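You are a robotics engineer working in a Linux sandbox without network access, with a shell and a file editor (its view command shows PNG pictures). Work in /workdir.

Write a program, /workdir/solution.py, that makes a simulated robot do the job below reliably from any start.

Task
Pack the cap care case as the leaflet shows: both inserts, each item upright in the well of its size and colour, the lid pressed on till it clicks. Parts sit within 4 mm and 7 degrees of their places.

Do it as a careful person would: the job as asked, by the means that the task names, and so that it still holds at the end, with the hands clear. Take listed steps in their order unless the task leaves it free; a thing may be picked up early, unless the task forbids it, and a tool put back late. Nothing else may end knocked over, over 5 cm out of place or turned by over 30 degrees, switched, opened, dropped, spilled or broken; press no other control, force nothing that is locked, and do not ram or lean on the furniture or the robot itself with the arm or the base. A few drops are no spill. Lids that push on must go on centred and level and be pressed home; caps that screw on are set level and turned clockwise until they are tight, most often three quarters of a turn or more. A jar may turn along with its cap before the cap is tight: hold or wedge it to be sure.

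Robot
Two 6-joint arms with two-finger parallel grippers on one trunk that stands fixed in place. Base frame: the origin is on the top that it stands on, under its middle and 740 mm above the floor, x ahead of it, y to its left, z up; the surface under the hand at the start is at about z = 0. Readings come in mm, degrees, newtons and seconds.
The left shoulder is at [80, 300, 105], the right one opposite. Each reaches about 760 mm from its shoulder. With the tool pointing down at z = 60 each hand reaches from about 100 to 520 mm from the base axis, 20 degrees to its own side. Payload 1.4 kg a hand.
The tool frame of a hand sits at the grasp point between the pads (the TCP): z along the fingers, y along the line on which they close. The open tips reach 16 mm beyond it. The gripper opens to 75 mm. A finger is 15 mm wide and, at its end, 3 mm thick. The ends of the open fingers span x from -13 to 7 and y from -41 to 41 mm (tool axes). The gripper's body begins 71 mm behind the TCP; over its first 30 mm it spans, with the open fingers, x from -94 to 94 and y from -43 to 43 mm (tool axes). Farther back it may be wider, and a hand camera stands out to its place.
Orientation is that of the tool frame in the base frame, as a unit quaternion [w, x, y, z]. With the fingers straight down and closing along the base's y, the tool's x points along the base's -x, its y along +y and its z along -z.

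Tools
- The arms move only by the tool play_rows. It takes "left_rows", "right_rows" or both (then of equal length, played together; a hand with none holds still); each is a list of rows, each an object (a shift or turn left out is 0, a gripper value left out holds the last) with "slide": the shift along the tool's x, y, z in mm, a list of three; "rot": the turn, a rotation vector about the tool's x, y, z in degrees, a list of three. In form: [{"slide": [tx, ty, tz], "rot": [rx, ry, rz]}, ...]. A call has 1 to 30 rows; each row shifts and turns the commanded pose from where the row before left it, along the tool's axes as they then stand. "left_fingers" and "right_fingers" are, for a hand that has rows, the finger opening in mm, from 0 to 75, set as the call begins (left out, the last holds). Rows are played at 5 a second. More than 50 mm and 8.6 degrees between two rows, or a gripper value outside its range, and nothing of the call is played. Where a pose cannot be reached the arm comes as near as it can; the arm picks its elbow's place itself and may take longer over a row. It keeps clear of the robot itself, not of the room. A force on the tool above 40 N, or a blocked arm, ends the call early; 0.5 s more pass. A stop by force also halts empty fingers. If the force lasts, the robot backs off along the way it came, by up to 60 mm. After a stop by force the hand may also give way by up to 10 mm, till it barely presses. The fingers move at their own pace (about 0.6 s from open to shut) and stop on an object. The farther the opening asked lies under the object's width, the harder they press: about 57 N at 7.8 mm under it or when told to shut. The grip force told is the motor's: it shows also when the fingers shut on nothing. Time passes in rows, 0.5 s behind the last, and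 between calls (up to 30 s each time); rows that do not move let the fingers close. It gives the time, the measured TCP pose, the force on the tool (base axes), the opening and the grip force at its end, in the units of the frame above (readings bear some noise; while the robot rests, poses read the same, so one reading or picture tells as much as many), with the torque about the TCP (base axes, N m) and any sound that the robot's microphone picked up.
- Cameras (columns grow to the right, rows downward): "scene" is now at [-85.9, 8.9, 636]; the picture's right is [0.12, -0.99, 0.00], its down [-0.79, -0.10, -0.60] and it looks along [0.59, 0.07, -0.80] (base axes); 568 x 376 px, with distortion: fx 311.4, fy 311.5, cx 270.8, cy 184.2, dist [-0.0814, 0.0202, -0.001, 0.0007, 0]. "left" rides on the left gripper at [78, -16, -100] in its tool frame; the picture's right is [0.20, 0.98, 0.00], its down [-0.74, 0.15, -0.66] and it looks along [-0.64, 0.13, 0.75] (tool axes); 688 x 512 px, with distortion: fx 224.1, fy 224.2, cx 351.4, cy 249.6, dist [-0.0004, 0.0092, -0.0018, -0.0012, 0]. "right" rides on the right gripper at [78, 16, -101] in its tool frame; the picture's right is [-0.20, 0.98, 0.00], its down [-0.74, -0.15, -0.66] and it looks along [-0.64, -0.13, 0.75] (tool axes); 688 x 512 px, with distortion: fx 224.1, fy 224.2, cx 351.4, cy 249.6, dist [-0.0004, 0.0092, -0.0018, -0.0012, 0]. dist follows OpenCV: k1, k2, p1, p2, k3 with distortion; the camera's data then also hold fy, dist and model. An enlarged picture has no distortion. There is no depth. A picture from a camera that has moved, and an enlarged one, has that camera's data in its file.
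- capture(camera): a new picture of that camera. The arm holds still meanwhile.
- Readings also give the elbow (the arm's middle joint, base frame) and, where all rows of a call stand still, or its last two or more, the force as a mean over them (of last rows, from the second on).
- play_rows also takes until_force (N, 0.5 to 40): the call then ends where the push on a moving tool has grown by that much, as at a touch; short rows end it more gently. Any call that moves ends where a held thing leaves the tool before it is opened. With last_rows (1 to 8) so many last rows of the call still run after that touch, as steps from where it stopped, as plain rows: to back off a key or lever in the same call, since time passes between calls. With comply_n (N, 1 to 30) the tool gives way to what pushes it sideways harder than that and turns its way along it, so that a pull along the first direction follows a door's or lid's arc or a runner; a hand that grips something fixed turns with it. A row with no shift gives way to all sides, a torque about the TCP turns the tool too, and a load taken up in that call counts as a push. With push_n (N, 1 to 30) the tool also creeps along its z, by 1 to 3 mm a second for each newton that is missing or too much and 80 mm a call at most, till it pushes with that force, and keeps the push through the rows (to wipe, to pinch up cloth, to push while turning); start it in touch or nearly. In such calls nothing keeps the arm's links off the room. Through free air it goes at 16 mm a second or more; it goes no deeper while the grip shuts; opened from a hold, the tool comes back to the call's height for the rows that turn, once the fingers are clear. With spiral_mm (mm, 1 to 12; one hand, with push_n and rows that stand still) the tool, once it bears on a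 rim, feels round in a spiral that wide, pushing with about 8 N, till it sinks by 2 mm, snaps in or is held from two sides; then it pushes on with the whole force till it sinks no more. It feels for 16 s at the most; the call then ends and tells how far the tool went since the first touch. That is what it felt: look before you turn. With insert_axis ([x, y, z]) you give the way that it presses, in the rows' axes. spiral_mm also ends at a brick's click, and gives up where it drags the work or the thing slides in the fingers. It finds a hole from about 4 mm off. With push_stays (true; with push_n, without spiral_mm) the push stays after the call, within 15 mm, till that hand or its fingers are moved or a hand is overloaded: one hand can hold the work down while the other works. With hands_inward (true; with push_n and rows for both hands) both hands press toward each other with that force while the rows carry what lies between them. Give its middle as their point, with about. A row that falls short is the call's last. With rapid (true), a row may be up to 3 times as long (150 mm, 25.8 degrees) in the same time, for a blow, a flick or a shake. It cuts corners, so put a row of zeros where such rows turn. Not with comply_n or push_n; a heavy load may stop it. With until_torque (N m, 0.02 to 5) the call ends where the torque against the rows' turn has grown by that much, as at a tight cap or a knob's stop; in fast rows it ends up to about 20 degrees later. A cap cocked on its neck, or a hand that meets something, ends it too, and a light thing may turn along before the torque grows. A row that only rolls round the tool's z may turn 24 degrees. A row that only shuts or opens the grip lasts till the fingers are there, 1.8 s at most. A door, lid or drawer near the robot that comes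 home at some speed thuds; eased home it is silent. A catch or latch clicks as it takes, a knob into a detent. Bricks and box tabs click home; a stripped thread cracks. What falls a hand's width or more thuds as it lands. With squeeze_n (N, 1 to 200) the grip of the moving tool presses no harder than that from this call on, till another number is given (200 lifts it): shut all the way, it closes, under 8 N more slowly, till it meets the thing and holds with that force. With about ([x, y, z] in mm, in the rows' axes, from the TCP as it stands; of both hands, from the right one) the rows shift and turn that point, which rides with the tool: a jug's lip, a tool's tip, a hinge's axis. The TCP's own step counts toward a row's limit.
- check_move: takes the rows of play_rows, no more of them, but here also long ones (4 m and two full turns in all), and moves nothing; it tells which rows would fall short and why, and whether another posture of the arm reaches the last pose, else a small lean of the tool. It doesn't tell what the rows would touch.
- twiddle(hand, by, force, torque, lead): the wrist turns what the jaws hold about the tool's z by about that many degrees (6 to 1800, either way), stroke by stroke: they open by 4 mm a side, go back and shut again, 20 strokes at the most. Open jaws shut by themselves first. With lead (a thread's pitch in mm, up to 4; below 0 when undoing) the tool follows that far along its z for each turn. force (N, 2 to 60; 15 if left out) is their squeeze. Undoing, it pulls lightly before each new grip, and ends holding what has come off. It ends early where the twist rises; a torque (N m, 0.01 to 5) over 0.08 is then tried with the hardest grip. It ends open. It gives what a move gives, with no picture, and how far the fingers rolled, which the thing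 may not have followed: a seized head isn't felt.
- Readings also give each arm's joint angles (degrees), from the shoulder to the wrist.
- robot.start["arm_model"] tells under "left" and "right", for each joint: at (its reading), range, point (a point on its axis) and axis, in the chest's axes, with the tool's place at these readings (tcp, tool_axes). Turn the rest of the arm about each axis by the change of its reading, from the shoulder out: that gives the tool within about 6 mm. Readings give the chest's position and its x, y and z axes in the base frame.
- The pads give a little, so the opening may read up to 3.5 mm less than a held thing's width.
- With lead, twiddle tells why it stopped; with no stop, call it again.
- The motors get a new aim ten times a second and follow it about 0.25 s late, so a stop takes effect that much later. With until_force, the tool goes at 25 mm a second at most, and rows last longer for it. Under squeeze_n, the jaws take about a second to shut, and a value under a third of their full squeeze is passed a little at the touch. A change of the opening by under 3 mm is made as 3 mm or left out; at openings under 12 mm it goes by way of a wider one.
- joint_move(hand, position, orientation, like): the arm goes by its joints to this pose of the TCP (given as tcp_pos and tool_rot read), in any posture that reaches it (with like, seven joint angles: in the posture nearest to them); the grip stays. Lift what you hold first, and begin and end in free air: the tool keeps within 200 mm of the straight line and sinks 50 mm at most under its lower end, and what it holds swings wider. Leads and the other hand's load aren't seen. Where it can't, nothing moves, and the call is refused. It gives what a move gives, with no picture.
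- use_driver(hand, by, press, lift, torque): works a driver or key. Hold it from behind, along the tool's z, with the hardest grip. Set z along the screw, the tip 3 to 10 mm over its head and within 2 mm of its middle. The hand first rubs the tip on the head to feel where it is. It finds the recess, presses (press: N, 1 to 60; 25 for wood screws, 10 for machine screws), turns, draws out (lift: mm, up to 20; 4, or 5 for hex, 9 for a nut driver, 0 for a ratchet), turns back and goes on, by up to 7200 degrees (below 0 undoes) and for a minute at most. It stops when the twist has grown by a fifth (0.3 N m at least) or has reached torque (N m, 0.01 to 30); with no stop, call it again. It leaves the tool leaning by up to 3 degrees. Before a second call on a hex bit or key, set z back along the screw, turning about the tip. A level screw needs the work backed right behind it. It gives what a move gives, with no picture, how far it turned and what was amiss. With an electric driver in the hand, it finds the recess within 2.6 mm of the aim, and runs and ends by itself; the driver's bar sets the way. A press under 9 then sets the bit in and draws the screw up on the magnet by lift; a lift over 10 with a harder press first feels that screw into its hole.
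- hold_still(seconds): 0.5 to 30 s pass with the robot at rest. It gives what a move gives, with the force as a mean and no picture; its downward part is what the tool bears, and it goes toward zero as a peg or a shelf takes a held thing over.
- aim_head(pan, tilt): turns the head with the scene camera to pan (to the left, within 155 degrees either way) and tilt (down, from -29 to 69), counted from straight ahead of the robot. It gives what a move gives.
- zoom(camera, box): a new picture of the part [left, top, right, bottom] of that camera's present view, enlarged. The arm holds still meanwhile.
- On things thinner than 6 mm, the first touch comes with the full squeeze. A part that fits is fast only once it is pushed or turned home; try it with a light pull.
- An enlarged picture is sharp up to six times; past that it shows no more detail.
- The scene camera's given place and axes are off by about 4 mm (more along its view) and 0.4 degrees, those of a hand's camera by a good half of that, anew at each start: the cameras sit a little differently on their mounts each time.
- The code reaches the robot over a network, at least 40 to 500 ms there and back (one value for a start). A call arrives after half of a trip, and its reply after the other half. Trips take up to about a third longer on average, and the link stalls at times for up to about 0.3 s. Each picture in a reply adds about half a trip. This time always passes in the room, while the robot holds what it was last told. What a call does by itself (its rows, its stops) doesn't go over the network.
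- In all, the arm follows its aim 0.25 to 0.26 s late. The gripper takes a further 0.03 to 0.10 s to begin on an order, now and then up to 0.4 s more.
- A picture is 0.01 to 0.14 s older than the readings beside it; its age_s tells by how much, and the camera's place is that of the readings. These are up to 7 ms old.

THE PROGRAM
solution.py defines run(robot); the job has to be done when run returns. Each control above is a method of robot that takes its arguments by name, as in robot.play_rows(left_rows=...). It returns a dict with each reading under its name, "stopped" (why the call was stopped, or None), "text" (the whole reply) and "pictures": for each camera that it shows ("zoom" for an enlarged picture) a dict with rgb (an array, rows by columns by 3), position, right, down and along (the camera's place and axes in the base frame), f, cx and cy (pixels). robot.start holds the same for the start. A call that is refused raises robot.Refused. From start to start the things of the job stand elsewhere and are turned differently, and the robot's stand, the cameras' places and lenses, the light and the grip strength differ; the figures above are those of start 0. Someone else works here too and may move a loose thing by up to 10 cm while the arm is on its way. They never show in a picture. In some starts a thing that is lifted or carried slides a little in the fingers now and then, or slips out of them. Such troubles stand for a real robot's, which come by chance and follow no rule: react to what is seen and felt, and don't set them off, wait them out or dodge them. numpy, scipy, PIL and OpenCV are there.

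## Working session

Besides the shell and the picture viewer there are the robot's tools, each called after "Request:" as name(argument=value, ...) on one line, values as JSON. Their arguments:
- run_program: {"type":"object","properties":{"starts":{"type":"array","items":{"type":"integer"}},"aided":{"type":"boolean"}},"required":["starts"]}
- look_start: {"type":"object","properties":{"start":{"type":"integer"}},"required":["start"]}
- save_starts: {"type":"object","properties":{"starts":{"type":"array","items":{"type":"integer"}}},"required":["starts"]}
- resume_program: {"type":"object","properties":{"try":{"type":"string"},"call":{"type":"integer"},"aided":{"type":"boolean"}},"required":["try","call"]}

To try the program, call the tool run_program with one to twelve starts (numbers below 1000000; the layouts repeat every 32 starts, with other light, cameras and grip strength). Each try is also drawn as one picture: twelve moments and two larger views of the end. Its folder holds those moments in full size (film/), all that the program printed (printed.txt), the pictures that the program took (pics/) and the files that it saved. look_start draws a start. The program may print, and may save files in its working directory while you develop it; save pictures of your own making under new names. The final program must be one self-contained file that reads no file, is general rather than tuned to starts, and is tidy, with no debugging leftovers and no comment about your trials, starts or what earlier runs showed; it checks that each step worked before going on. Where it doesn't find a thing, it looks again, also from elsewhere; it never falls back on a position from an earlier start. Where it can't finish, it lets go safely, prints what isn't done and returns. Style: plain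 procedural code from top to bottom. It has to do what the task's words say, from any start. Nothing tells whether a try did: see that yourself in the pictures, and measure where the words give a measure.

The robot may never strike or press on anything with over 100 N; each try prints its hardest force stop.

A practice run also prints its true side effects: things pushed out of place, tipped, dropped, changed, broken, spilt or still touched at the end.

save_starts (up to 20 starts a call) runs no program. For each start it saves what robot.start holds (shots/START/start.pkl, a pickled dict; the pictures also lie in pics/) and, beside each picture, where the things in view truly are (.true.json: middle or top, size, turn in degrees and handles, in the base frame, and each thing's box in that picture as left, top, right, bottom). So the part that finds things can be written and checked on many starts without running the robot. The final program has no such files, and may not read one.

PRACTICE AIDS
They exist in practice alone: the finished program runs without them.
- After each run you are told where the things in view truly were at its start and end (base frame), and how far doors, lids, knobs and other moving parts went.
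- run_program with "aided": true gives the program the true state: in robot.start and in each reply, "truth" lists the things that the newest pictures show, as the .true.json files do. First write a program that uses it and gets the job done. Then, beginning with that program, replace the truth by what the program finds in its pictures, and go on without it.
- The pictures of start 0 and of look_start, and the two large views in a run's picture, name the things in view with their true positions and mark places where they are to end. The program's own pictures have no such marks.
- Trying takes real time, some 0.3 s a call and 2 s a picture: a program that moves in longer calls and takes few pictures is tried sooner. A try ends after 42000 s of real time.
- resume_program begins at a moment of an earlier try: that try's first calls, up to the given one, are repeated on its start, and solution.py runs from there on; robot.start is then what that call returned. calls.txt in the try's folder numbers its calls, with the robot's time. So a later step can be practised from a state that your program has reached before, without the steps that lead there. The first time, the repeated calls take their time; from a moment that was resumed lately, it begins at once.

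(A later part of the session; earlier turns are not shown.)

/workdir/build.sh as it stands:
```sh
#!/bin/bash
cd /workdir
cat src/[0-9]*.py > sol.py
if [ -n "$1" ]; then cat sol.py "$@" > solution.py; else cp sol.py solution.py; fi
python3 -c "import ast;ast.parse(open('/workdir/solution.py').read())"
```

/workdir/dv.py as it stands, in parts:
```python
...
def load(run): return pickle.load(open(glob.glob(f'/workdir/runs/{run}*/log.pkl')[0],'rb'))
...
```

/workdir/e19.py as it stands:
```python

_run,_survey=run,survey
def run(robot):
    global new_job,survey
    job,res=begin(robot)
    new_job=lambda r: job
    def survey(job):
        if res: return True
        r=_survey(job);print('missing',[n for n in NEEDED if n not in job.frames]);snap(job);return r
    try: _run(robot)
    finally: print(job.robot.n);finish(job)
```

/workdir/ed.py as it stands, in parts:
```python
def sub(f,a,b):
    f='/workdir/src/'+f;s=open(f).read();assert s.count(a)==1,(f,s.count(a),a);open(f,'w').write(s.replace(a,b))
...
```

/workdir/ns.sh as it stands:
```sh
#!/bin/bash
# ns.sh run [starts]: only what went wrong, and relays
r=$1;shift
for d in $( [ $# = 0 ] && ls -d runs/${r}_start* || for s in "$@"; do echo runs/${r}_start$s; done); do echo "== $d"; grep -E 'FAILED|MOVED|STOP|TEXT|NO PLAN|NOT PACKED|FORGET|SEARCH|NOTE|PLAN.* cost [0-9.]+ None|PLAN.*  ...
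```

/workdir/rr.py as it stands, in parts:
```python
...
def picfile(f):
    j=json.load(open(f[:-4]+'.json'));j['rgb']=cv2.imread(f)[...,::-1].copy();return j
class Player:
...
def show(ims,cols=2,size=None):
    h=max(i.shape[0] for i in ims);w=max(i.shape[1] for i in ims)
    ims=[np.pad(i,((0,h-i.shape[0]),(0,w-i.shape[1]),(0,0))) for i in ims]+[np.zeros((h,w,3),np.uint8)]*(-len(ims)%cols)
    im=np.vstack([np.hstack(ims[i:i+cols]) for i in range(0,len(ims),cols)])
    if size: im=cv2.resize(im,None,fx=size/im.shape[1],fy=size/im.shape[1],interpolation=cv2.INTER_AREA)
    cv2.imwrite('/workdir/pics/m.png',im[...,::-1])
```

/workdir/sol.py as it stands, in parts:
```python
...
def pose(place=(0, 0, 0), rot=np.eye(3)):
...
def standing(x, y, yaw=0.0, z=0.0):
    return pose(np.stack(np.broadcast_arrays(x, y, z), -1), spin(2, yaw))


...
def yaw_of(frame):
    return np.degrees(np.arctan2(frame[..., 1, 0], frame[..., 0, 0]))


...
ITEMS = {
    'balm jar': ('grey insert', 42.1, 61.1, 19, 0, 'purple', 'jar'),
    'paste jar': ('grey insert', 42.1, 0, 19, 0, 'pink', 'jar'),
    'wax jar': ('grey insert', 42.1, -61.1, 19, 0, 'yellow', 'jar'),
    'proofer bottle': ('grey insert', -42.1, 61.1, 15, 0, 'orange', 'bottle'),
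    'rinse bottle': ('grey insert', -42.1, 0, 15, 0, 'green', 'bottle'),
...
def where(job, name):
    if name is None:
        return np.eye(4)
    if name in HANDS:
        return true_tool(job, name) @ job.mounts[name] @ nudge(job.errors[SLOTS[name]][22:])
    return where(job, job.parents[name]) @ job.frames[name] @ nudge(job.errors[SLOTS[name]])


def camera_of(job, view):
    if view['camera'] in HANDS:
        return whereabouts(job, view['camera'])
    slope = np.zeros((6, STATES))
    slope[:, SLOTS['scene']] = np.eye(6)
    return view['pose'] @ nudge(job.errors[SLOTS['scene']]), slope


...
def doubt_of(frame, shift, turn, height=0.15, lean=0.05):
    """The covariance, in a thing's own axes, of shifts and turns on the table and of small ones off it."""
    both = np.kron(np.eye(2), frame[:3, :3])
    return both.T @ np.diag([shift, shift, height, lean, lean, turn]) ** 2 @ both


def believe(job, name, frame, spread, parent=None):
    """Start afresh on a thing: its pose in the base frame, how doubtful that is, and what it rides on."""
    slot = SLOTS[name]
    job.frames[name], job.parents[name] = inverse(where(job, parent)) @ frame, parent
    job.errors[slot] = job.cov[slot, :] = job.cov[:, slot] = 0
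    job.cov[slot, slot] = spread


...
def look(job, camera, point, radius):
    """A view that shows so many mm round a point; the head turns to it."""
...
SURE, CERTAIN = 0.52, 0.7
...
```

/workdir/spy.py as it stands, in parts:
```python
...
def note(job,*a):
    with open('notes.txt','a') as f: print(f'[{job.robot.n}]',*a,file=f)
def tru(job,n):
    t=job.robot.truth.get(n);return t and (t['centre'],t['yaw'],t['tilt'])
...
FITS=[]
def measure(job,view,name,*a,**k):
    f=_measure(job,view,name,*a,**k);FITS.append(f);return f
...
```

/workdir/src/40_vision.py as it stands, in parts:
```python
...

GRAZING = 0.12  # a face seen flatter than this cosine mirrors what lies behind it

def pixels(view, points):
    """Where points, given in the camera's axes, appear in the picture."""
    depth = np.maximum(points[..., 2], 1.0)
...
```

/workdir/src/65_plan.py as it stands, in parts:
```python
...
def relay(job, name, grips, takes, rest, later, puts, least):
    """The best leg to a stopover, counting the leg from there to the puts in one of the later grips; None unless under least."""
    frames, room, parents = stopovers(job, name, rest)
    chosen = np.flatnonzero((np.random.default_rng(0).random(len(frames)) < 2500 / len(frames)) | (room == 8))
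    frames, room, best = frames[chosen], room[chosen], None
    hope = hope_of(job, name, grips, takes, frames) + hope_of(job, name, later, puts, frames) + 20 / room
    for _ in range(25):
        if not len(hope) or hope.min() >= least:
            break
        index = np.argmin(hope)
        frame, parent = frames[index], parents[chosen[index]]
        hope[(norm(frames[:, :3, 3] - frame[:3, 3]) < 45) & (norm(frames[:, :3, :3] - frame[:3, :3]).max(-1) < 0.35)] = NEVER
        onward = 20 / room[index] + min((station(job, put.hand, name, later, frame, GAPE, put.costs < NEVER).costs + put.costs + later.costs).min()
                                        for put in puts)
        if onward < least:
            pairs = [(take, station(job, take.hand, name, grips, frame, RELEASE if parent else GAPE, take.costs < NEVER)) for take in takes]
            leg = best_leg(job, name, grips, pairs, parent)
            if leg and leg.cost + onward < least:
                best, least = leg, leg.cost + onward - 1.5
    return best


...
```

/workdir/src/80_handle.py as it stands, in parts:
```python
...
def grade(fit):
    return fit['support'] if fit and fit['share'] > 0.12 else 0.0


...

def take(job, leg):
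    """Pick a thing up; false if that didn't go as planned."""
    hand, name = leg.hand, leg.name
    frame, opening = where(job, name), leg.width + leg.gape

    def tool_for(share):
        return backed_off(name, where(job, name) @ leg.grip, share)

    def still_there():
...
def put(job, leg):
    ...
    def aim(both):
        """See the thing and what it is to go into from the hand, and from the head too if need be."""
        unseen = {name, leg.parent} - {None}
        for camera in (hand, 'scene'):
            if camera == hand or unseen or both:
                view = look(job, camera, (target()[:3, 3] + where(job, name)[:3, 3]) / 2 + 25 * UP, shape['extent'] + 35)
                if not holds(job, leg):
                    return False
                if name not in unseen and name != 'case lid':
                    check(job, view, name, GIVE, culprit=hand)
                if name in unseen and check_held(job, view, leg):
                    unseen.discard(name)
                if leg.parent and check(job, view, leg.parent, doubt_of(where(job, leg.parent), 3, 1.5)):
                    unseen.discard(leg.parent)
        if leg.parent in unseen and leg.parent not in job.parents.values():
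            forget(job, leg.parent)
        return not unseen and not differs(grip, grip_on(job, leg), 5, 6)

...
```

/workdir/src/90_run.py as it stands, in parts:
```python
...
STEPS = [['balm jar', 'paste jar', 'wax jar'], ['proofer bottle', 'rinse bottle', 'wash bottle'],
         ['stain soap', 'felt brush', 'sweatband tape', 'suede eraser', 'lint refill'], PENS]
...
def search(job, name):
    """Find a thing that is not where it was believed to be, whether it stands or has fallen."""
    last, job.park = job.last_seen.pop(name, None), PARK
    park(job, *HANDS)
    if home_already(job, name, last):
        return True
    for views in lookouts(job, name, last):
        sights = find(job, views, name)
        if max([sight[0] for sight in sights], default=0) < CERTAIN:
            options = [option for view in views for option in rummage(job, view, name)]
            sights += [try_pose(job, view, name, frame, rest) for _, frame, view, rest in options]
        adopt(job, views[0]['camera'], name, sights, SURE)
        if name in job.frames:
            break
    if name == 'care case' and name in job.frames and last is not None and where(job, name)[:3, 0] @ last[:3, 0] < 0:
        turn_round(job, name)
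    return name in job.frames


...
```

```bash
cd /workdir && cp -r src src_045 && cat > t.py <<'EOF'
from ed import *
sub('src/90_run.py',"""        if max([sight[0] for sight in sights], default=0) < CERTAIN:
""","""        if name in ITEMS and len(views) == 1 or max([sight[0] for sight in sights], default=0) < CERTAIN:
""")
sub('src/80_handle.py',"""def take(job, leg):""",'''def case_shifted(job):
    """Whether the head sees that the case has been shifted with all that is in it; it is then believed to be there."""
    old = where(job, 'care case')
    view = look(job, 'scene', old[:3, 3], 290)
    there, anywhere = measure(job, view, 'care case'), measure(job, view, 'care case', doubt_of(old, 45, 3), 30)
    if grade(anywhere) < max(0.5, grade(there) + 0.25):
        return False
    frame = camera_of(job, view)[0] @ anywhere['seen']
    frame = standing(*frame[:2, 3], yaw_of(frame))
    believe(job, 'care case', frame, doubt_of(frame, 5, 2))
    return True


def take(job, leg):''')
sub('src/80_handle.py',"""        if leg.parent in unseen and leg.parent not in job.parents.values():""","""        if leg.parent in unseen and not case_shifted(job) and leg.parent not in job.parents.values():""")
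sub('src/65_plan.py',"""np.flatnonzero((np.random.default_rng(0).random(len(frames)) < 2500 / len(frames)) | (room == 8))""","""np.flatnonzero((np.random.default_rng(0).random(len(frames)) * len(frames) < 2500) | (room == 8))""")
sub('src/40_vision.py',"""behind it

def pixels""","""behind it


def pixels""")
EOF
python3 t.py && cat > e23.py <<'EOF'

# dev: emulate a shifted case by shifting what is believed of it
_put2=put
SH={}
def put(job,leg):
    r=np.random.default_rng(int(abs(job.robot.start['left_tcp_pos'][2])*10))
    if not SH: SH.update({n:1 for n in (['green insert','grey insert'][r.integers(2)],STEPS[r.integers(4)][1])})
    if SH.get(leg.name) and leg.parent:
        SH[leg.name]=0;a=r.uniform(0,6.3);d=r.uniform(35,80)
        job.frames['care case']=pose([d*np.cos(a),d*np.sin(a),0])@job.frames['care case'];note(job,'NOTE SHIFT',d*np.cos(a),d*np.sin(a))
    return _put2(job,leg)
EOF
cat >> spy.py <<'EOF'
_case_shifted=case_shifted
def case_shifted(job):
    FITS.clear();r=_case_shifted(job);note(job,'NOTE case_shifted',r,[round(float(grade(f)),2) for f in FITS],where(job,'care case')[:2,3],tru(job,'care case'));return r
EOF
./build.sh spy.py e19.py e23.py; awk 'length>140' src/*.py | wc -l; awk 'length>120' src/*.py | wc -l
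```

```text
6
57Traceback (most recent call last):
  File "/workdir/t.py", line 2, in <module>
    sub('src/90_run.py',"""        if max([sight[0] for sight in sights], default=0) < CERTAIN:
    ~~~^^^^^^^^^^^^^^^^^^^^^^^^^^^^^^^^^^^^^^^^^^^^^^^^^^^^^^^^^^^^^^^^^^^^^^^^^^^^^^^^^^^^^^^^
    ""","""        if name in ITEMS and len(views) == 1 or max([sight[0] for sight in sights], default=0) < CERTAIN:
    ^^^^^^^^^^^^^^^^^^^^^^^^^^^^^^^^^^^^^^^^^^^^^^^^^^^^^^^^^^^^^^^^^^^^^^^^^^^^^^^^^^^^^^^^^^^^^^^^^^^^^^^^^^^^^^^^
    """)
    ^^^^
  File "/workdir/ed.py", line 2, in sub
    f='/workdir/src/'+f;s=open(f).read();assert s.count(a)==1,(f,s.count(a),a);open(f,'w').write(s.replace(a,b))
                          ~~~~^^^
FileNotFoundError: [Errno 2] No such file or directory: '/workdir/src/src/90_run.py'
cat: e23.py: No such file or directory
```

```bash
cd /workdir && sed -i "s#'src/#'#" t.py && python3 t.py && cat > e23.py <<'EOF'

# dev: emulate a shifted case by shifting what is believed of it
_put2=put
SH={}
def put(job,leg):
    r=np.random.default_rng(int(abs(job.robot.start['left_tcp_pos'][2])*10))
    if not SH: SH.update({n:1 for n in (['green insert','grey insert'][r.integers(2)],STEPS[r.integers(4)][1])})
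    if SH.get(leg.name) and leg.parent:
        SH[leg.name]=0;a=r.uniform(0,6.3);d=r.uniform(35,80)
        job.frames['care case']=pose([d*np.cos(a),d*np.sin(a),0])@job.frames['care case'];note(job,'NOTE SHIFT',d*np.cos(a),d*np.sin(a))
    return _put2(job,leg)
EOF
./build.sh spy.py e19.py e23.py; tail -5 spy.py | cut -c1-100; grep -n "case_shifted" sol.py; awk 'length>125 {print FILENAME":"FNR": "length}' src/*.py
```

```text
_let_go=let_go
def let_go(job): note(job,'NOTE let_go',[n for n in job.frames if job.parents[n] in HANDS]);_let_go(
_case_shifted=case_shifted
def case_shifted(job):
    FITS.clear();r=_case_shifted(job);note(job,'NOTE case_shifted',r,[round(float(grade(f)),2) for f
1886:def case_shifted(job):
1967:        if leg.parent in unseen and not case_shifted(job) and leg.parent not in job.parents.values():
src/20_shapes.py:246: 126
src/30_arm.py:51: 145
src/30_arm.py:98: 132
src/50_find.py:56: 126
src/50_find.py:96: 126
src/50_find.py:154: 129
src/50_find.py:175: 127
src/55_clear.py:49: 135
src/55_clear.py:78: 155
src/55_clear.py:107: 129
src/55_clear.py:119: 131
src/55_clear.py:121: 130
src/65_plan.py:18: 126
src/65_plan.py:62: 129
src/65_plan.py:77: 127
src/65_plan.py:91: 133
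src/65_plan.py:132: 148
src/65_plan.py:146: 129
src/65_plan.py:167: 141
src/65_plan.py:179: 134
src/65_plan.py:185: 129
src/65_plan.py:196: 147
src/65_plan.py:199: 140
src/65_plan.py:218: 134
src/65_plan.py:227: 131
src/65_plan.py:230: 136
src/70_survey.py:11: 130
src/70_survey.py:18: 128
src/80_handle.py:125: 136
src/80_handle.py:171: 150
src/80_handle.py:180: 131
```

Request:
run_program(starts=[134,135,136,137], aided=true)

```text
start 134: the program ran to its end; ended at 1059 s after 634 calls; force stops 0; side effects: none; picture: runs/046_start134/film.png
truly, at the start (base frame, mm): care case middle [342.0, 121.0, 16.0], turned -89.0 degrees; grey insert middle [557.0, -151.0, 21.0], turned -94.0 degrees; wash bottle middle [373.0, 320.0, 39.0], turned 90.0 degrees; rinse bottle middle [395.0, 438.0, 39.0], turned -6.0 degrees; proofer bottle middle [173.0, 470.0, 39.0], turned -75.0 degrees; wax jar middle [308.0, 343.0, 22.0], turned -71.0 degrees; paste jar middle [353.0, 597.0, 22.0], turned -105.0 degrees; balm jar middle [232.0, 329.0, 22.0], turned -120.0 degrees; green insert middle [507.0, -338.0, 21.0], turned -90.0 degrees; red fabric pen middle [372.0, -92.0, 44.0], turned -77.0 degrees; black fabric pen middle [382.0, -135.0, 44.0], turned -77.0 degrees; purple fabric pen middle [393.0, -179.0, 44.0], turned -77.0 degrees; teal fabric pen middle [403.0, -223.0, 44.0], turned -77.0 degrees; suede eraser middle [157.0, -10.0, 22.0], turned 34.0 degrees; sweatband tape middle [164.0, 77.0, 21.0], turned 118.0 degrees; felt brush middle [287.0, -367.0, 22.0], turned -178.0 degrees
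truly, at the end (base frame, mm): care case middle [342.0, 121.0, 16.0], turned -89.0 degrees; grey insert middle [340.0, 195.0, 27.0], turned -89.0 degrees; wash bottle middle [278.0, 236.0, 45.0], turned 76.0 degrees; rinse bottle middle [341.0, 237.0, 45.0], turned -35.0 degrees; proofer bottle middle [401.0, 237.0, 45.0], turned -149.0 degrees; wax jar middle [280.0, 151.0, 28.0], turned -100.0 degrees; paste jar middle [342.0, 152.0, 28.0], turned 166.0 degrees; balm jar middle [404.0, 153.0, 28.0], turned -164.0 degrees; green insert middle [342.0, 46.0, 27.0], turned -89.0 degrees; red fabric pen middle [272.0, 95.0, 46.0], turned -46.0 degrees; black fabric pen middle [319.0, 97.0, 46.0], turned -46.0 degrees; purple fabric pen middle [363.0, 98.0, 46.0], turned -45.0 degrees; teal fabric pen middle [410.0, 97.0, 46.0], turned -46.0 degrees; suede eraser middle [282.0, 44.0, 28.0], turned 91.0 degrees; sweatband tape middle [405.0, 46.0, 27.0], turned 165.0 degrees; felt brush middle [282.0, -7.0, 28.0], turned -87.0 degrees
missing []
The case is packed and its lid has clicked home.
634

start 135: the program ran to its end; ended at 914 s after 549 calls; force stops 0; side effects: none; picture: runs/046_start135/film.png
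truly, at the start (base frame, mm): care case middle [235.0, 140.0, 16.0], turned -90.0 degrees; grey insert middle [410.0, -175.0, 21.0], turned -90.0 degrees; wash bottle middle [372.0, 223.0, 39.0], turned -163.0 degrees; rinse bottle middle [338.0, 352.0, 39.0], turned 157.0 degrees; proofer bottle middle [122.0, 505.0, 39.0], turned 160.0 degrees; wax jar middle [231.0, 365.0, 22.0], turned -122.0 degrees; paste jar middle [385.0, 286.0, 22.0], turned 120.0 degrees; balm jar middle [236.0, 517.0, 22.0], turned -163.0 degrees; green insert middle [428.0, -350.0, 21.0], turned -93.0 degrees; red fabric pen middle [267.0, -117.0, 44.0], turned -94.0 degrees; black fabric pen middle [264.0, -162.0, 44.0], turned -94.0 degrees; purple fabric pen middle [261.0, -207.0, 44.0], turned -94.0 degrees; teal fabric pen middle [259.0, -252.0, 44.0], turned -94.0 degrees; suede eraser middle [390.0, -18.0, 22.0], turned -47.0 degrees; sweatband tape middle [-9.0, -231.0, 21.0], turned 159.0 degrees; felt brush middle [133.0, -77.0, 22.0], turned 78.0 degrees
truly, at the end (base frame, mm): care case middle [235.0, 140.0, 16.0], turned -90.0 degrees; grey insert middle [235.0, 215.0, 27.0], turned -90.0 degrees; wash bottle middle [174.0, 258.0, 45.0], turned -134.0 degrees; rinse bottle middle [235.0, 258.0, 45.0], turned 127.0 degrees; proofer bottle middle [297.0, 257.0, 45.0], turned 70.0 degrees; wax jar middle [174.0, 174.0, 28.0], turned -167.0 degrees; paste jar middle [236.0, 174.0, 28.0], turned 60.0 degrees; balm jar middle [297.0, 173.0, 28.0], turned 137.0 degrees; green insert middle [235.0, 66.0, 27.0], turned -90.0 degrees; red fabric pen middle [167.0, 117.0, 46.0], turned -64.0 degrees; black fabric pen middle [211.0, 118.0, 46.0], turned -48.0 degrees; purple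 fabric pen middle [258.0, 117.0, 46.0], turned -63.0 degrees; teal fabric pen middle [304.0, 118.0, 46.0], turned -48.0 degrees; suede eraser middle [174.0, 67.0, 28.0], turned -90.0 degrees; sweatband tape middle [297.0, 66.0, 27.0], turned -111.0 degrees; felt brush middle [175.0, 16.0, 28.0], turned 90.0 degrees
missing []
The case is packed and its lid has clicked home.
549

start 136: the program ran to its end; ended at 964 s after 615 calls; force stops 0; side effects: none; picture: runs/046_start136/film.png
truly, at the start (base frame, mm): care case middle [358.0, -171.0, 16.0], turned -89.0 degrees; grey insert middle [532.0, -467.0, 21.0], turned -85.0 degrees; wash bottle middle [416.0, 38.0, 39.0], turned -43.0 degrees; rinse bottle middle [211.0, 53.0, 39.0], turned -28.0 degrees; proofer bottle middle [100.0, 79.0, 39.0], turned 151.0 degrees; wax jar middle [179.0, -95.0, 22.0], turned 48.0 degrees; paste jar middle [320.0, 249.0, 22.0], turned -123.0 degrees; balm jar middle [183.0, 147.0, 22.0], turned -120.0 degrees; green insert middle [529.0, -647.0, 21.0], turned -94.0 degrees; red fabric pen middle [336.0, -398.0, 44.0], turned -76.0 degrees; black fabric pen middle [347.0, -442.0, 44.0], turned -76.0 degrees; purple fabric pen middle [358.0, -485.0, 44.0], turned -76.0 degrees; teal fabric pen middle [369.0, -529.0, 44.0], turned -76.0 degrees; suede eraser middle [208.0, -302.0, 22.0], turned -69.0 degrees; sweatband tape middle [153.0, -595.0, 21.0], turned 79.0 degrees; felt brush middle [359.0, -666.0, 22.0], turned -109.0 degrees
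truly, at the end (base frame, mm): care case middle [358.0, -171.0, 16.0], turned -89.0 degrees; grey insert middle [356.0, -97.0, 27.0], turned -89.0 degrees; wash bottle middle [295.0, -57.0, 45.0], turned -72.0 degrees; rinse bottle middle [356.0, -55.0, 45.0], turned -57.0 degrees; proofer bottle middle [417.0, -53.0, 45.0], turned 100.0 degrees; wax jar middle [296.0, -139.0, 28.0], turned 19.0 degrees; paste jar middle [356.0, -138.0, 28.0], turned -152.0 degrees; balm jar middle [419.0, -137.0, 28.0], turned -179.0 degrees; green insert middle [362.0, -247.0, 63.0], turned -88.0 degrees; red fabric pen middle [291.0, -201.0, 45.0], turned -43.0 degrees; black fabric pen middle [338.0, -199.0, 45.0], turned -23.0 degrees; teal fabric pen middle [430.0, -195.0, 45.0], turned -26.0 degrees; suede eraser middle [298.0, -253.0, 28.0], turned 90.0 degrees; sweatband tape middle [422.0, -251.0, 27.0], turned 170.0 degrees; felt brush middle [299.0, -299.0, 28.0], turned -89.0 degrees; stain soap middle [360.0, -299.0, 28.0], turned -90.0 degrees
missing []
The case is packed and its lid has clicked home.
615

start 137: the program ran to its end; ended at 850 s after 566 calls; force stops 0; side effects: none; picture: runs/046_start137/film.png
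truly, at the start (base frame, mm): care case middle [282.0, 134.0, 16.0], turned -84.0 degrees; grey insert middle [555.0, -177.0, 21.0], turned -91.0 degrees; wash bottle middle [462.0, 140.0, 39.0], turned -2.0 degrees; rinse bottle middle [252.0, 542.0, 39.0], turned 107.0 degrees; proofer bottle middle [319.0, 526.0, 39.0], turned 21.0 degrees; wax jar middle [456.0, 238.0, 22.0], turned 77.0 degrees; paste jar middle [324.0, 447.0, 22.0], turned 57.0 degrees; balm jar middle [263.0, 381.0, 22.0], turned -106.0 degrees; green insert middle [572.0, -347.0, 21.0], turned -92.0 degrees; red fabric pen middle [365.0, -121.0, 44.0], turned -100.0 degrees; black fabric pen middle [358.0, -165.0, 44.0], turned -100.0 degrees; purple fabric pen middle [350.0, -209.0, 44.0], turned -100.0 degrees; teal fabric pen middle [342.0, -254.0, 44.0], turned -100.0 degrees; suede eraser middle [377.0, -397.0, 22.0], turned -1.0 degrees; sweatband tape middle [255.0, -338.0, 21.0], turned 176.0 degrees; felt brush middle [230.0, -176.0, 22.0], turned 67.0 degrees
truly, at the end (base frame, mm): care case middle [282.0, 134.0, 16.0], turned -84.0 degrees; grey insert middle [274.0, 209.0, 27.0], turned -84.0 degrees; wash bottle middle [209.0, 244.0, 45.0], turned 34.0 degrees; rinse bottle middle [270.0, 251.0, 45.0], turned 53.0 degrees; proofer bottle middle [331.0, 258.0, 45.0], turned -34.0 degrees; wax jar middle [217.0, 161.0, 28.0], turned 53.0 degrees; paste jar middle [279.0, 167.0, 28.0], turned -11.0 degrees; balm jar middle [339.0, 173.0, 28.0], turned -145.0 degrees; green insert middle [290.0, 60.0, 27.0], turned -84.0 degrees; red fabric pen middle [216.0, 102.0, 46.0], turned -64.0 degrees; black fabric pen middle [261.0, 108.0, 46.0], turned -64.0 degrees; purple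 fabric pen middle [307.0, 112.0, 46.0], turned -49.0 degrees; teal fabric pen middle [352.0, 118.0, 46.0], turned -64.0 degrees; suede eraser middle [228.0, 52.0, 28.0], turned 96.0 degrees; sweatband tape middle [351.0, 66.0, 27.0], turned -147.0 degrees; felt brush middle [236.0, 1.0, 28.0], turned 96.0 degrees
missing []
The case is packed and its lid has clicked home.
566
```

```bash
cd /workdir && H=60 W=170 ./ns.sh 046 136; echo; H=14 ./ns.sh 046 134 135 137
```

```text
== runs/046_start136
[73] NOTE SHIFT -73.29624704345053 5.783953967780046
[75] CHECK FAILED right care case 0.43/0.3 0.42/0.3 
[77] CHECK FAILED scene care case 0.18/0.7 0.31/0.6 
[79] NOTE case_shifted True [0.17, 0.8] [ 356.5 -171.2] ([358, -171, 16], -89, 0)
[79] PUT FAILED ([287, -94, 70], -89, 1) [285.7 -93.8 49.1]
[79] PLAN grey insert right held tilt 16 lean 0 w 13 cost 2.6 care case [-74.5 0. 6. ] 0s ([287, -94, 70], -89, 1) [285.7 -93.8 49.1]
[174] NOTE SHIFT 24.793890994702554 51.18894378960187
[176] CHECK FAILED left grey insert 0.08/0.3 0.12/0.3 
[178] CHECK FAILED scene grey insert 0.10/0.5 0.10/0.5 
[180] NOTE case_shifted True [0.22, 0.63] [ 356.6 -170.9] ([358, -171, 16], -89, 0)
[180] PUT FAILED ([385, -88, 93], -167, 0) [384.7 -88.5 69.9]
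[180] PLAN paste jar left held tilt 24 lean 0 w 38 cost 0.4 grey insert [42.1 -0. 0. ] 0s ([385, -88, 93], -167, 0) [384.7 -88.5 69.9]
[525] PLAN case lid left tilt 38 lean 8 w 24 cost 4.6 care case [-0. -0. 19.] 7s  [557.9 255.4 -0.3]
[536] TAKE FAILED 23.8  [-0.8 2.4 2.6 4.6 -0.1 -3.9]
[536] PLAN case lid left held tilt 38 lean 2 w 25 cost 1.3 care case [-0. 0. 19.] 5s  [544.9 258.8 12. ]
[543] MOVED green insert [359, -246, 27] -89 -> [358, -243, 37] -89 tilt 8
[543] MOVED red fabric pen [288, -197, 46] -32 -> [288, -193, 46] -31 tilt 4
[545] MOVED green insert [358, -243, 37] -89 -> [358, -242, 41] -89 tilt 12
[545] PUT FAILED  [ 330. -136.4 57.1]
[545] PLAN case lid left held tilt 27 lean -1 w 25 cost 0.6  [250. 180. 0.] 1s  [ 330. -136.4 57.1]
[546] MOVED green insert [358, -242, 41] -89 -> [358, -237, 51] -89 tilt 21
[546] MOVED red fabric pen [288, -192, 46] -31 -> [289, -183, 44] -26 tilt 27
[546] MOVED black fabric pen [335, -191, 46] -29 -> [335, -182, 44] -24 tilt 27
[546] MOVED purple fabric pen [380, -191, 46] -29 -> [380, -181, 44] -24 tilt 27
[546] MOVED teal fabric pen [424, -190, 46] -28 -> [423, -181, 44] -21 tilt 28
[546] MOVED sweatband tape [420, -243, 28] 170 -> [420, -242, 31] 170 tilt 13
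[546] MOVED felt brush [299, -296, 29] -89 -> [299, -299, 28] -89 tilt 0
[546] TEXT left hand out of reach, approached as far as the arm can: row 2 (row 2: joint 4 at its end (1 is at the shoulder); short by 13 mm and 1 degrees)
[546] TRAVEL FAILED left [ 24.5 -15.4 118.9 66.2 66. -64.8] [ 53.4 45.3 32.7 78. 72.5 -34.2]
[546] PUT FAILED  [ 330.3 -117.4 67.4]
[546] PLAN case lid left held tilt 27 lean -1 w 25 cost 0.5  [290. 120. 0.] 2s  [ 330.3 -117.4 67.4]
[547] MOVED green insert [358, -237, 51] -89 -> [359, -221, 71] -89 tilt 46
[547] MOVED red fabric pen [289, -183, 44] -26 -> [291, -184, 36] -22 tilt 50
[547] MOVED black fabric pen [335, -182, 44] -24 -> [335, -183, 35] -17 tilt 52
[547] MOVED purple fabric pen [380, -181, 44] -24 -> [380, -182, 35] -17 tilt 52
[547] MOVED teal fabric pen [423, -181, 44] -21 -> [425, -182, 37] -9 tilt 49
[547] MOVED suede eraser [298, -245, 30] 91 -> [298, -254, 28] 91 tilt 0
[547] MOVED sweatband tape [420, -242, 31] 170 -> [420, -246, 27] 170 tilt 0
[547] TEXT left hand out of reach, approached as far as the arm can: row 4 (row 4: joint 4 at its end (1 is at the shoulder); short by 30 mm and 5 degrees)
[547] TRAVEL FAILED left [ 43.8 -3.8 109.6 59. 113.5 53.9] [ 53.3 37.4 34.1 84. 77.4 -26.5]
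[547] PUT FAILED  [314.1 -75.1 116. ]
[547] PLAN case lid left held tilt 27 lean -1 w 25 cost 0.9  [230. 120. 0.] 2s  [314.1 -75.1 116. ]
[548] MOVED green insert [359, -221, 71] -89 -> [361, -247, 62] -88 tilt 27
[548] MOVED red fabric pen [291, -184, 36] -22 -> [292, -201, 42] -25 tilt 34
[548] MOVED black fabric pen [335, -183, 35] -17 -> [337, -198, 43] -22 tilt 33
[548] MOVED purple fabric pen [380, -182, 35] -17 -> [381, -196, 43] -22 tilt 33
[548] MOVED teal fabric pen [425, -182, 37] -9 -> [430, -194, 43] -23 tilt 33
[548] MOVED sweatband tape [420, -246, 27] 170 -> [421, -258, 27] 168 tilt 0
[548] TEXT left hand out of reach, approached as far as the arm can: row 25 (row 25: joint 4 at its end (1 is at the shoulder); short by 12 mm and 4 degrees)
[548] TRAVEL FAILED left [ 54.6 -7.4 112.1 71.9 118. 82. ] [ 54.9 -6.3 97.1 87.8 116.7 81.6]
[548] PUT FAILED  [215.5 127.3 84.1]
[548] PLAN case lid left held tilt 27 lean -1 w 25 cost 0.7  [310. 180. -0.] 2s  [215.5 127.3 84.1]
[552] PUT FAILED  [304.2 171.6 20.2]
[552] PLAN case lid left held tilt 19 lean -1 w 25 cost 0.2  [350. 140. 0.] 2s  [304.2 171.6 20.2]
[583] MOVED green insert [361, -247, 62] -88 -> [361, -250, 62] -87 tilt 23
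[583] MOVED red fabric pen [292, -201, 42] -25 -> [291, -205, 44] -36 tilt 30
[583] MOVED black fabric pen [337, -198, 43] -22 -> [337, -202, 44] -17 tilt 30
[583] MOVED purple fabric pen [381, -196, 43] -22 -> [383, -202, 45] -25 tilt 24
[583] MOVED teal fabric pen [430, -194, 43] -23 -> [427, -197, 44] -22 tilt 30
[592] MOVED green insert [361, -249, 62] -88 -> [361, -247, 64] -88 tilt 19

== runs/046_start134
[39] PLAN grey insert right tilt 38 lean 8 w 12 cost 4.3 care case [-74.5 -0. 6. ] 1s ([557, -151, 21], -94, 0) [ 556.1 -151.8 0. ]
[51] TAKE FAILED 11.5 ([543, -154, 38], -94, 5) [-0.2 2.1 -0.8 4.9 -0.6 -3.6]
[51] PLAN grey insert right held tilt 39 lean 2 w 12 cost 1.4 care case [74.5 0. 6. ] 3s ([543, -154, 38], -94, 5) [ 541.2 -152.4 17.2]
[112] NOTE SHIFT 0.3759346839561861 -51.103763778372205
[116] CHECK FAILED scene care case 0.38/0.5 0.36/0.5 
[120] CHECK FAILED scene care case 0.36/0.5 0.39/0.5 
[124] CHECK FAILED scene care case 0.48/0.5 0.51/0.5 
[128] CHECK FAILED scene care case 0.46/0.5 0.48/0.5 
[132] CHECK FAILED scene care case 0.44/0.5 0.44/0.5 
[134] CHECK FAILED right care case 0.47/0.1 0.56/0.1 
[136] CHECK FAILED scene care case 0.38/0.5 0.38/0.5 
[138] NOTE case_shifted True [0.48, 0.81] [341.5 121.1] ([342, 121, 16], -89, 0)
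[139] PUT FAILED ([346, -6, 59], -89, 4) [344.1 -6.1 38.3]
[139] PLAN green insert right held tilt 22 lean 3 w 12 cost 2.9 care case [74.5 -0. 6. ] 0s ([346, -6, 59], -89, 4) [344.1 -6.1 38.3]
== runs/046_start135
[63] NOTE SHIFT 11.125530313558711 -76.50709449129732
[67] CHECK FAILED scene care case 0.21/0.7 0.22/0.7 
[69] NOTE case_shifted True [0.23, 0.75] [235.1 139.1] ([235, 140, 16], -90, 0)
[69] PUT FAILED ([267, 114, 81], -91, 3) [266.4 112.4 61.5]
[69] PLAN grey insert right held tilt 31 lean 0 w 32 cost 2.6 care case [-74.5 -0. 6. ] 0s ([267, 114, 81], -91, 3) [266.4 112.4 61.5]
[166] NOTE SHIFT 1.9797524194662712 69.6632676945962
[168] CHECK FAILED left grey insert 0.10/0.3 0.14/0.3 
[170] CHECK FAILED scene grey insert 0.05/0.6 0.07/0.6 
[172] NOTE case_shifted True [0.45, 0.72] [234.8 139. ] ([235, 140, 16], -90, 0)
[172] PUT FAILED ([239, 243, 65], 75, 0) [239.1 242. 43. ]
[172] PLAN paste jar left held tilt 8 lean 0 w 38 cost 0.5 grey insert [42.1 -0. 0. ] 0s ([239, 243, 65], 75, 0) [239.1 242. 43. ]
[321] PLAN sweatband tape left tilt 31 lean 0 w 40 cost 7.3 green insert [ 0.3 61.1 0. ] 4s ([-9, -231, 21], 159, 0) [ -9.1 -230.7 -0. ]
[330] TEXT left hand out of reach, approached as far as the arm can: row 4 (row 4: the arm would meet the robot's body; short by 5 mm and 0 
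[331] TEXT left hand out of reach, approached as far as the arm can: row 1 (row 1: the arm would meet the robot's body; short by 5 mm and 0 
== runs/046_start137
[56] TAKE FAILED 11.4 ([543, -181, 37], -91, 6) [ 2. 1.8 1.7 5.6 -0.6 -3.2]
[56] PLAN grey insert right held tilt 32 lean 2 w 12 cost 0.6 care case [74.5 -0. 6. ] 1s ([543, -181, 37], -91, 6) [ 540. -181.1 16.4]
[111] NOTE SHIFT -57.522867687793685 -20.621904022220985
[119] CHECK FAILED scene care case 0.37/0.5 0.47/0.4 
[123] CHECK FAILED scene care case 0.31/0.7 0.42/0.5 
[125] NOTE case_shifted True [0.38, 0.75] [281.3 132.9] ([282, 134, 16], -84, 0)
[126] PUT FAILED ([262, 56, 70], -84, 0) [260.7 54.9 49.8]
[126] PLAN green insert right held tilt 16 lean 0 w 12 cost 2.8 care case [74.5 0. 6. ] 0s ([262, 56, 70], -84, 0) [260.7 54.9 49.8]
[321] NOTE SHIFT -57.522867687793685 -20.621904022220985
[323] CHECK FAILED right green insert 0.14/0.4 0.18/0.4 
[325] CHECK FAILED scene felt brush - - 
[325] CHECK FAILED scene green insert 0.07/0.4 0.09/0.4 
[327] NOTE case_shifted True [0.19, 0.79] [281.4 133.1] ([282, 134, 16], -84, 0)
[327] PUT FAILED ([179, -19, 73], 96, 2) [176.4 -19.6 52.6]
```

View /workdir/runs/046_start136/film.png

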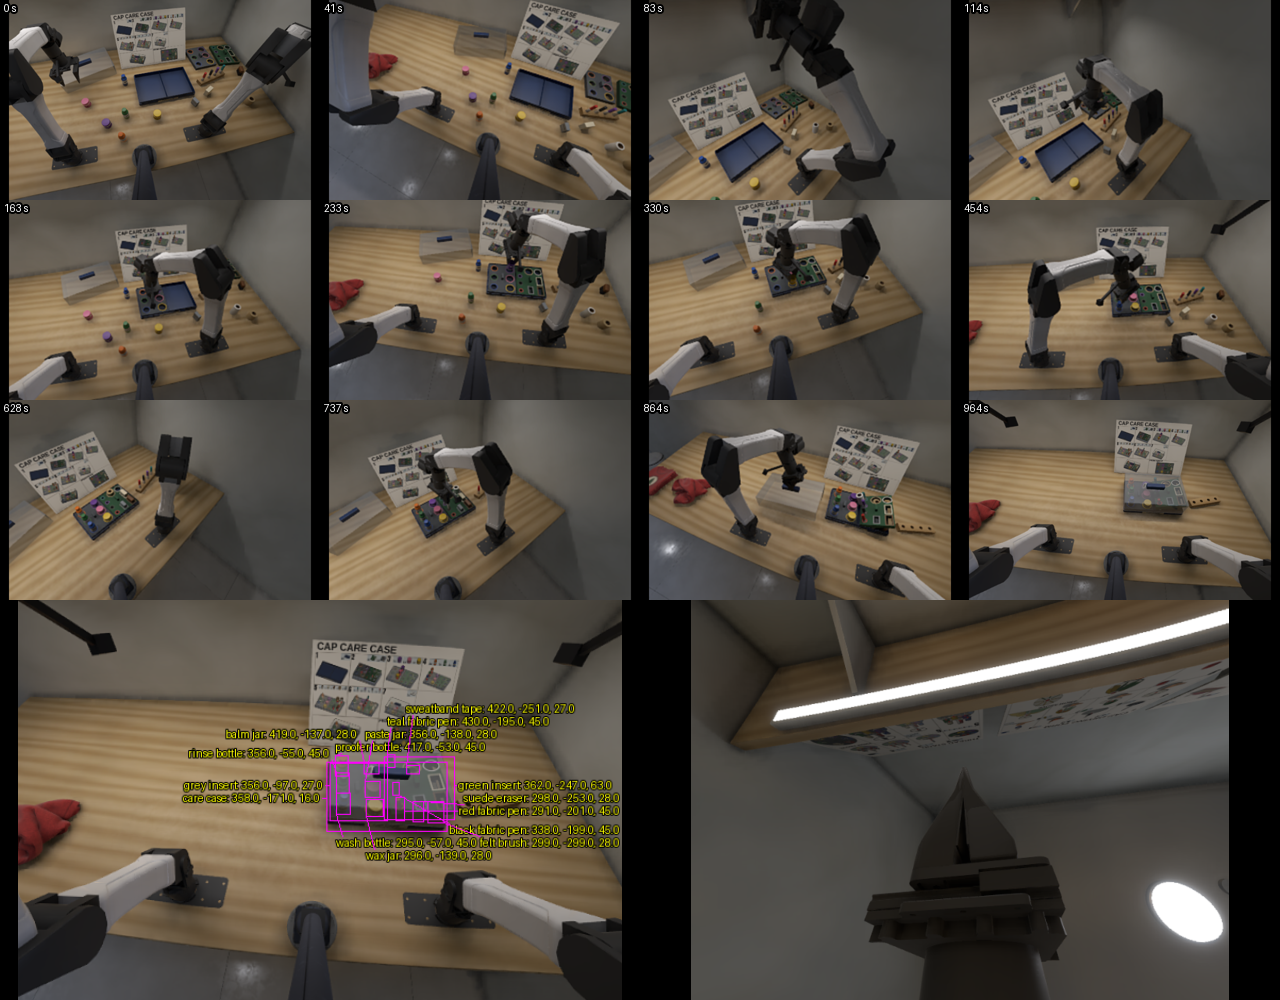

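```bash
cd /workdir && awk -F'[][]' '$2>=524 && $2<=546' runs/046_start136/notes.txt | sed -E 's/\.0([],) ])/\1/g; s/ +/ /g' | cut -c1-200; cat > t.py <<'EOF'
from rr import *
d='runs/046_start136'
log=pickle.load(open(d+'/log.pkl','rb'))
for n in range(533,549):
    k,kw,r=log[n]
    print(n,k,len(kw.get('left_rows',[])) or kw.get('camera',''),r.get('left_tcp_pos'),r.get('left_joint angles'),r.get('left_ft_force'),r.get('left_opening'),r.get('heard'),[ (t['centre'],t['tilt']) for t in r.get('truth',[]) if t['name']=='case lid'])
p=Player(d,0,0)
show([picfile(p.files[n])['rgb'] for n in sorted(p.files) if 535<=n<=546],3,1500)
print([n for n in sorted(p.files) if 535<=n<=546])
EOF
python3 t.py
```

```text
[525] inspect [('balm ', 0.73, 0.7), ('paste', 0.78, 0.7), ('wax j', 0.71, 0.7), ('proof', 0.79, 0.7), ('rinse', 0.74, 0.7), ('wash ', 0.69, 0.8), ('lint ', 0.82, 0.8), ('stain', 0.79, 0.6), ('felt ',
[525] PLAN case lid left tilt 38 lean 8 w 24 cost 4.6 care case [-0. -0. 19.] 7s None [557.9 255.4 -0.3]
[528] doubt 2.3
[530] check left case lid 0.74/0.7 0.75/0.7 [-0. -0. -0. 0. 0. -0.] cam 3.1
[531] glide err [-0.5 -0.8 -0.9 0. -0.1 0.3]
[532] check left case lid 0.74/0.7 0.75/0.7 [-0. -0. -0. -0. -0. 0.] cam 0.9
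[533] glide err [ 0.5 -0.4 0.8 0.3 -0.3 -0. ]
[535] glide err [12.6 -7.9 13.4 2.4 1.2 -1.8]
[536] check left case lid 0.67/0.6 0.68/0.6 0.68/0.6 [ 1.2 -8.9 0.7 -5.7 0.2 -0. ] cam 0.4
[536] TAKE FAILED 23.8 None [-0.8 2.4 2.6 4.6 -0.1 -3.9]
[536] PLAN case lid left held tilt 38 lean 2 w 25 cost 1.3 care case [-0. 0. 19.] 5s None [544.9 258.8 12. ]
[538] check left case lid 0.55/0.6 0.61/0.6 0.61/0.6 [-1.2 -1. -0.8 -0.4 -0.1 0. ] cam 0.0
[538] check left care case 0.78/0.2 [ 0.1 -0.1 0. 0. 0. -0. ] cam 2.1
[540] check left case lid 0.69/0.6 0.72/0.6 0.71/0.6 [ 0.4 0.3 0.3 0. 0. -0.1] cam 0.0
[540] CHECK FAILED left care case - - [0. 0. 0. 0. 0. 0.] cam 0.0
[542] check scene care case 0.61/0.8 0.61/0.8 [-0.1 0.2 0. 0. -0. 0. ] cam 0.0
[543] MOVED green insert [359, -246, 27] -89 -> [358, -243, 37] -89 tilt 8
[543] MOVED red fabric pen [288, -197, 46] -32 -> [288, -193, 46] -31 tilt 4
[543] glide to 18 [220. 158.8 582.8 -65.3 93.3 -0.7] -> [46.1 27.5 31.1 2.1 -5.2 -2. ] [5.8, -8.7, 1.1]
[544] check left case lid 0.31/0.6 0.73/0.6 0.74/0.6 [-18.1 -4.1 0.1 -2.5 11.1 0.1] cam 0.0
[544] check left care case 0.62/0.2 0.65/0.2 [ 0. -0.1 0. -0. 0. -0. ] cam 4.2
[545] MOVED green insert [358, -243, 37] -89 -> [358, -242, 41] -89 tilt 12
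[545] glide to 46 [25.6 20.3 30.5 -0.8 6.1 -1.5] -> [34.5 26.1 38. 0.8 4.1 -1.3] [2.4, -3.2, -1.7]
[545] PUT FAILED None [ 330. -136.4 57.1]
[545] PLAN case lid left held tilt 27 lean -1 w 25 cost 0.6 None [250. 180. 0.] 1s None [ 330. -136.4 57.1]
[546] MOVED green insert [358, -242, 41] -89 -> [358, -237, 51] -89 tilt 21
[546] MOVED red fabric pen [288, -192, 46] -31 -> [289, -183, 44] -26 tilt 27
[546] MOVED black fabric pen [335, -191, 46] -29 -> [335, -182, 44] -24 tilt 27
[546] MOVED purple fabric pen [380, -191, 46] -29 -> [380, -181, 44] -24 tilt 27
[546] MOVED teal fabric pen [424, -190, 46] -28 -> [423, -181, 44] -21 tilt 28
[546] MOVED sweatband tape [420, -243, 28] 170 -> [420, -242, 31] 170 tilt 13
[546] MOVED felt brush [299, -296, 29] -89 -> [299, -299, 28] -89 tilt 0
[546] TEXT left hand out of reach, approached as far as the arm can: row 2 (row 2: joint 4 at its end (1 is at the shoulder); short by 13 mm and 1 degrees)
[546] TRAVEL FAILED left [ 24.5 -15.4 118.9 66.2 66. -64.8] [ 53.4 45.3 32.7 78. 72.5 -34.2]
[546] PUT FAILED None [ 330.3 -117.4 67.4]
[546] PLAN case lid left held tilt 27 lean -1 w 25 cost 0.5 None [290. 120. 0.] 2s None [ 330.3 -117.4 67.4]
533 play_rows 3 [559.1, 252.0, 92.6] [-1.1, 38.1, 0.0, 64.1, 59.2, 56.2, -73.2] [-0.6, -1.1, -0.2] 39.6 None []
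534 play_rows 1 [559.6, 251.9, 93.3] [-1.1, 38.1, 0.0, 64.0, 59.1, 56.3, -72.6] [1.4, -0.2, 2.8] 25.2 None []
535 play_rows 6 [544.6, 252.9, 105.4] [-1.2, 37.7, 0.0, 61.1, 65.6, 56.4, -72.7] [2.2, 0.2, -2.0] 23.8 None []
536 zoom left None None None None None []
537 play_rows 27 [347.4, -156.1, 224.9] [54.2, 36.4, 0.0, 41.8, 59.5, 70.2, -33.4] [0.9, 0.5, -1.8] 23.8 None []
538 zoom left None None None None None []
539 play_rows 5 [362.7, -176.0, 149.7] [54.3, 55.3, 0.0, 21.5, 69.5, 71.3, -31.1] [4.7, -5.1, -1.1] 23.8 None []
540 zoom left None None None None None []
541 aim_head  [361.6, -176.5, 147.9] [54.4, 55.4, 0.0, 21.8, 69.3, 71.3, -31.1] [0.8, -1.3, -2.7] 23.8 None []
542 zoom scene None None None None None []
543 play_rows 30 [337.0, -137.3, 147.0] [54.4, 42.8, 0.0, 43.1, 66.7, 71.5, -33.6] [5.8, -8.7, 1.1] 23.6 None []
544 zoom left None None None None None []
545 play_rows 4 [336.0, -133.7, 155.6] [54.3, 48.2, 0.0, 30.4, 76.3, 71.7, -33.5] [2.4, -3.2, -1.7] 23.6 None []
546 play_rows 19 [336.0, -116.7, 165.8] [53.5, 45.5, 0.0, 32.3, 78.2, 72.6, -34.1] [2.4, -2.5, -3.1] 23.8 None []
547 play_rows 30 [319.6, -77.1, 214.0] [53.3, 37.4, 0.0, 34.1, 84.0, 77.4, -26.5] [1.7, -2.1, -0.5] 23.6 None []
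548 play_rows 30 [225.2, 127.1, 182.0] [55.0, -6.3, 0.0, 97.1, 87.8, 116.7, 81.5] [-0.2, 0.1, -1.5] 23.6 None []
[536, 538, 540, 542, 544]
```

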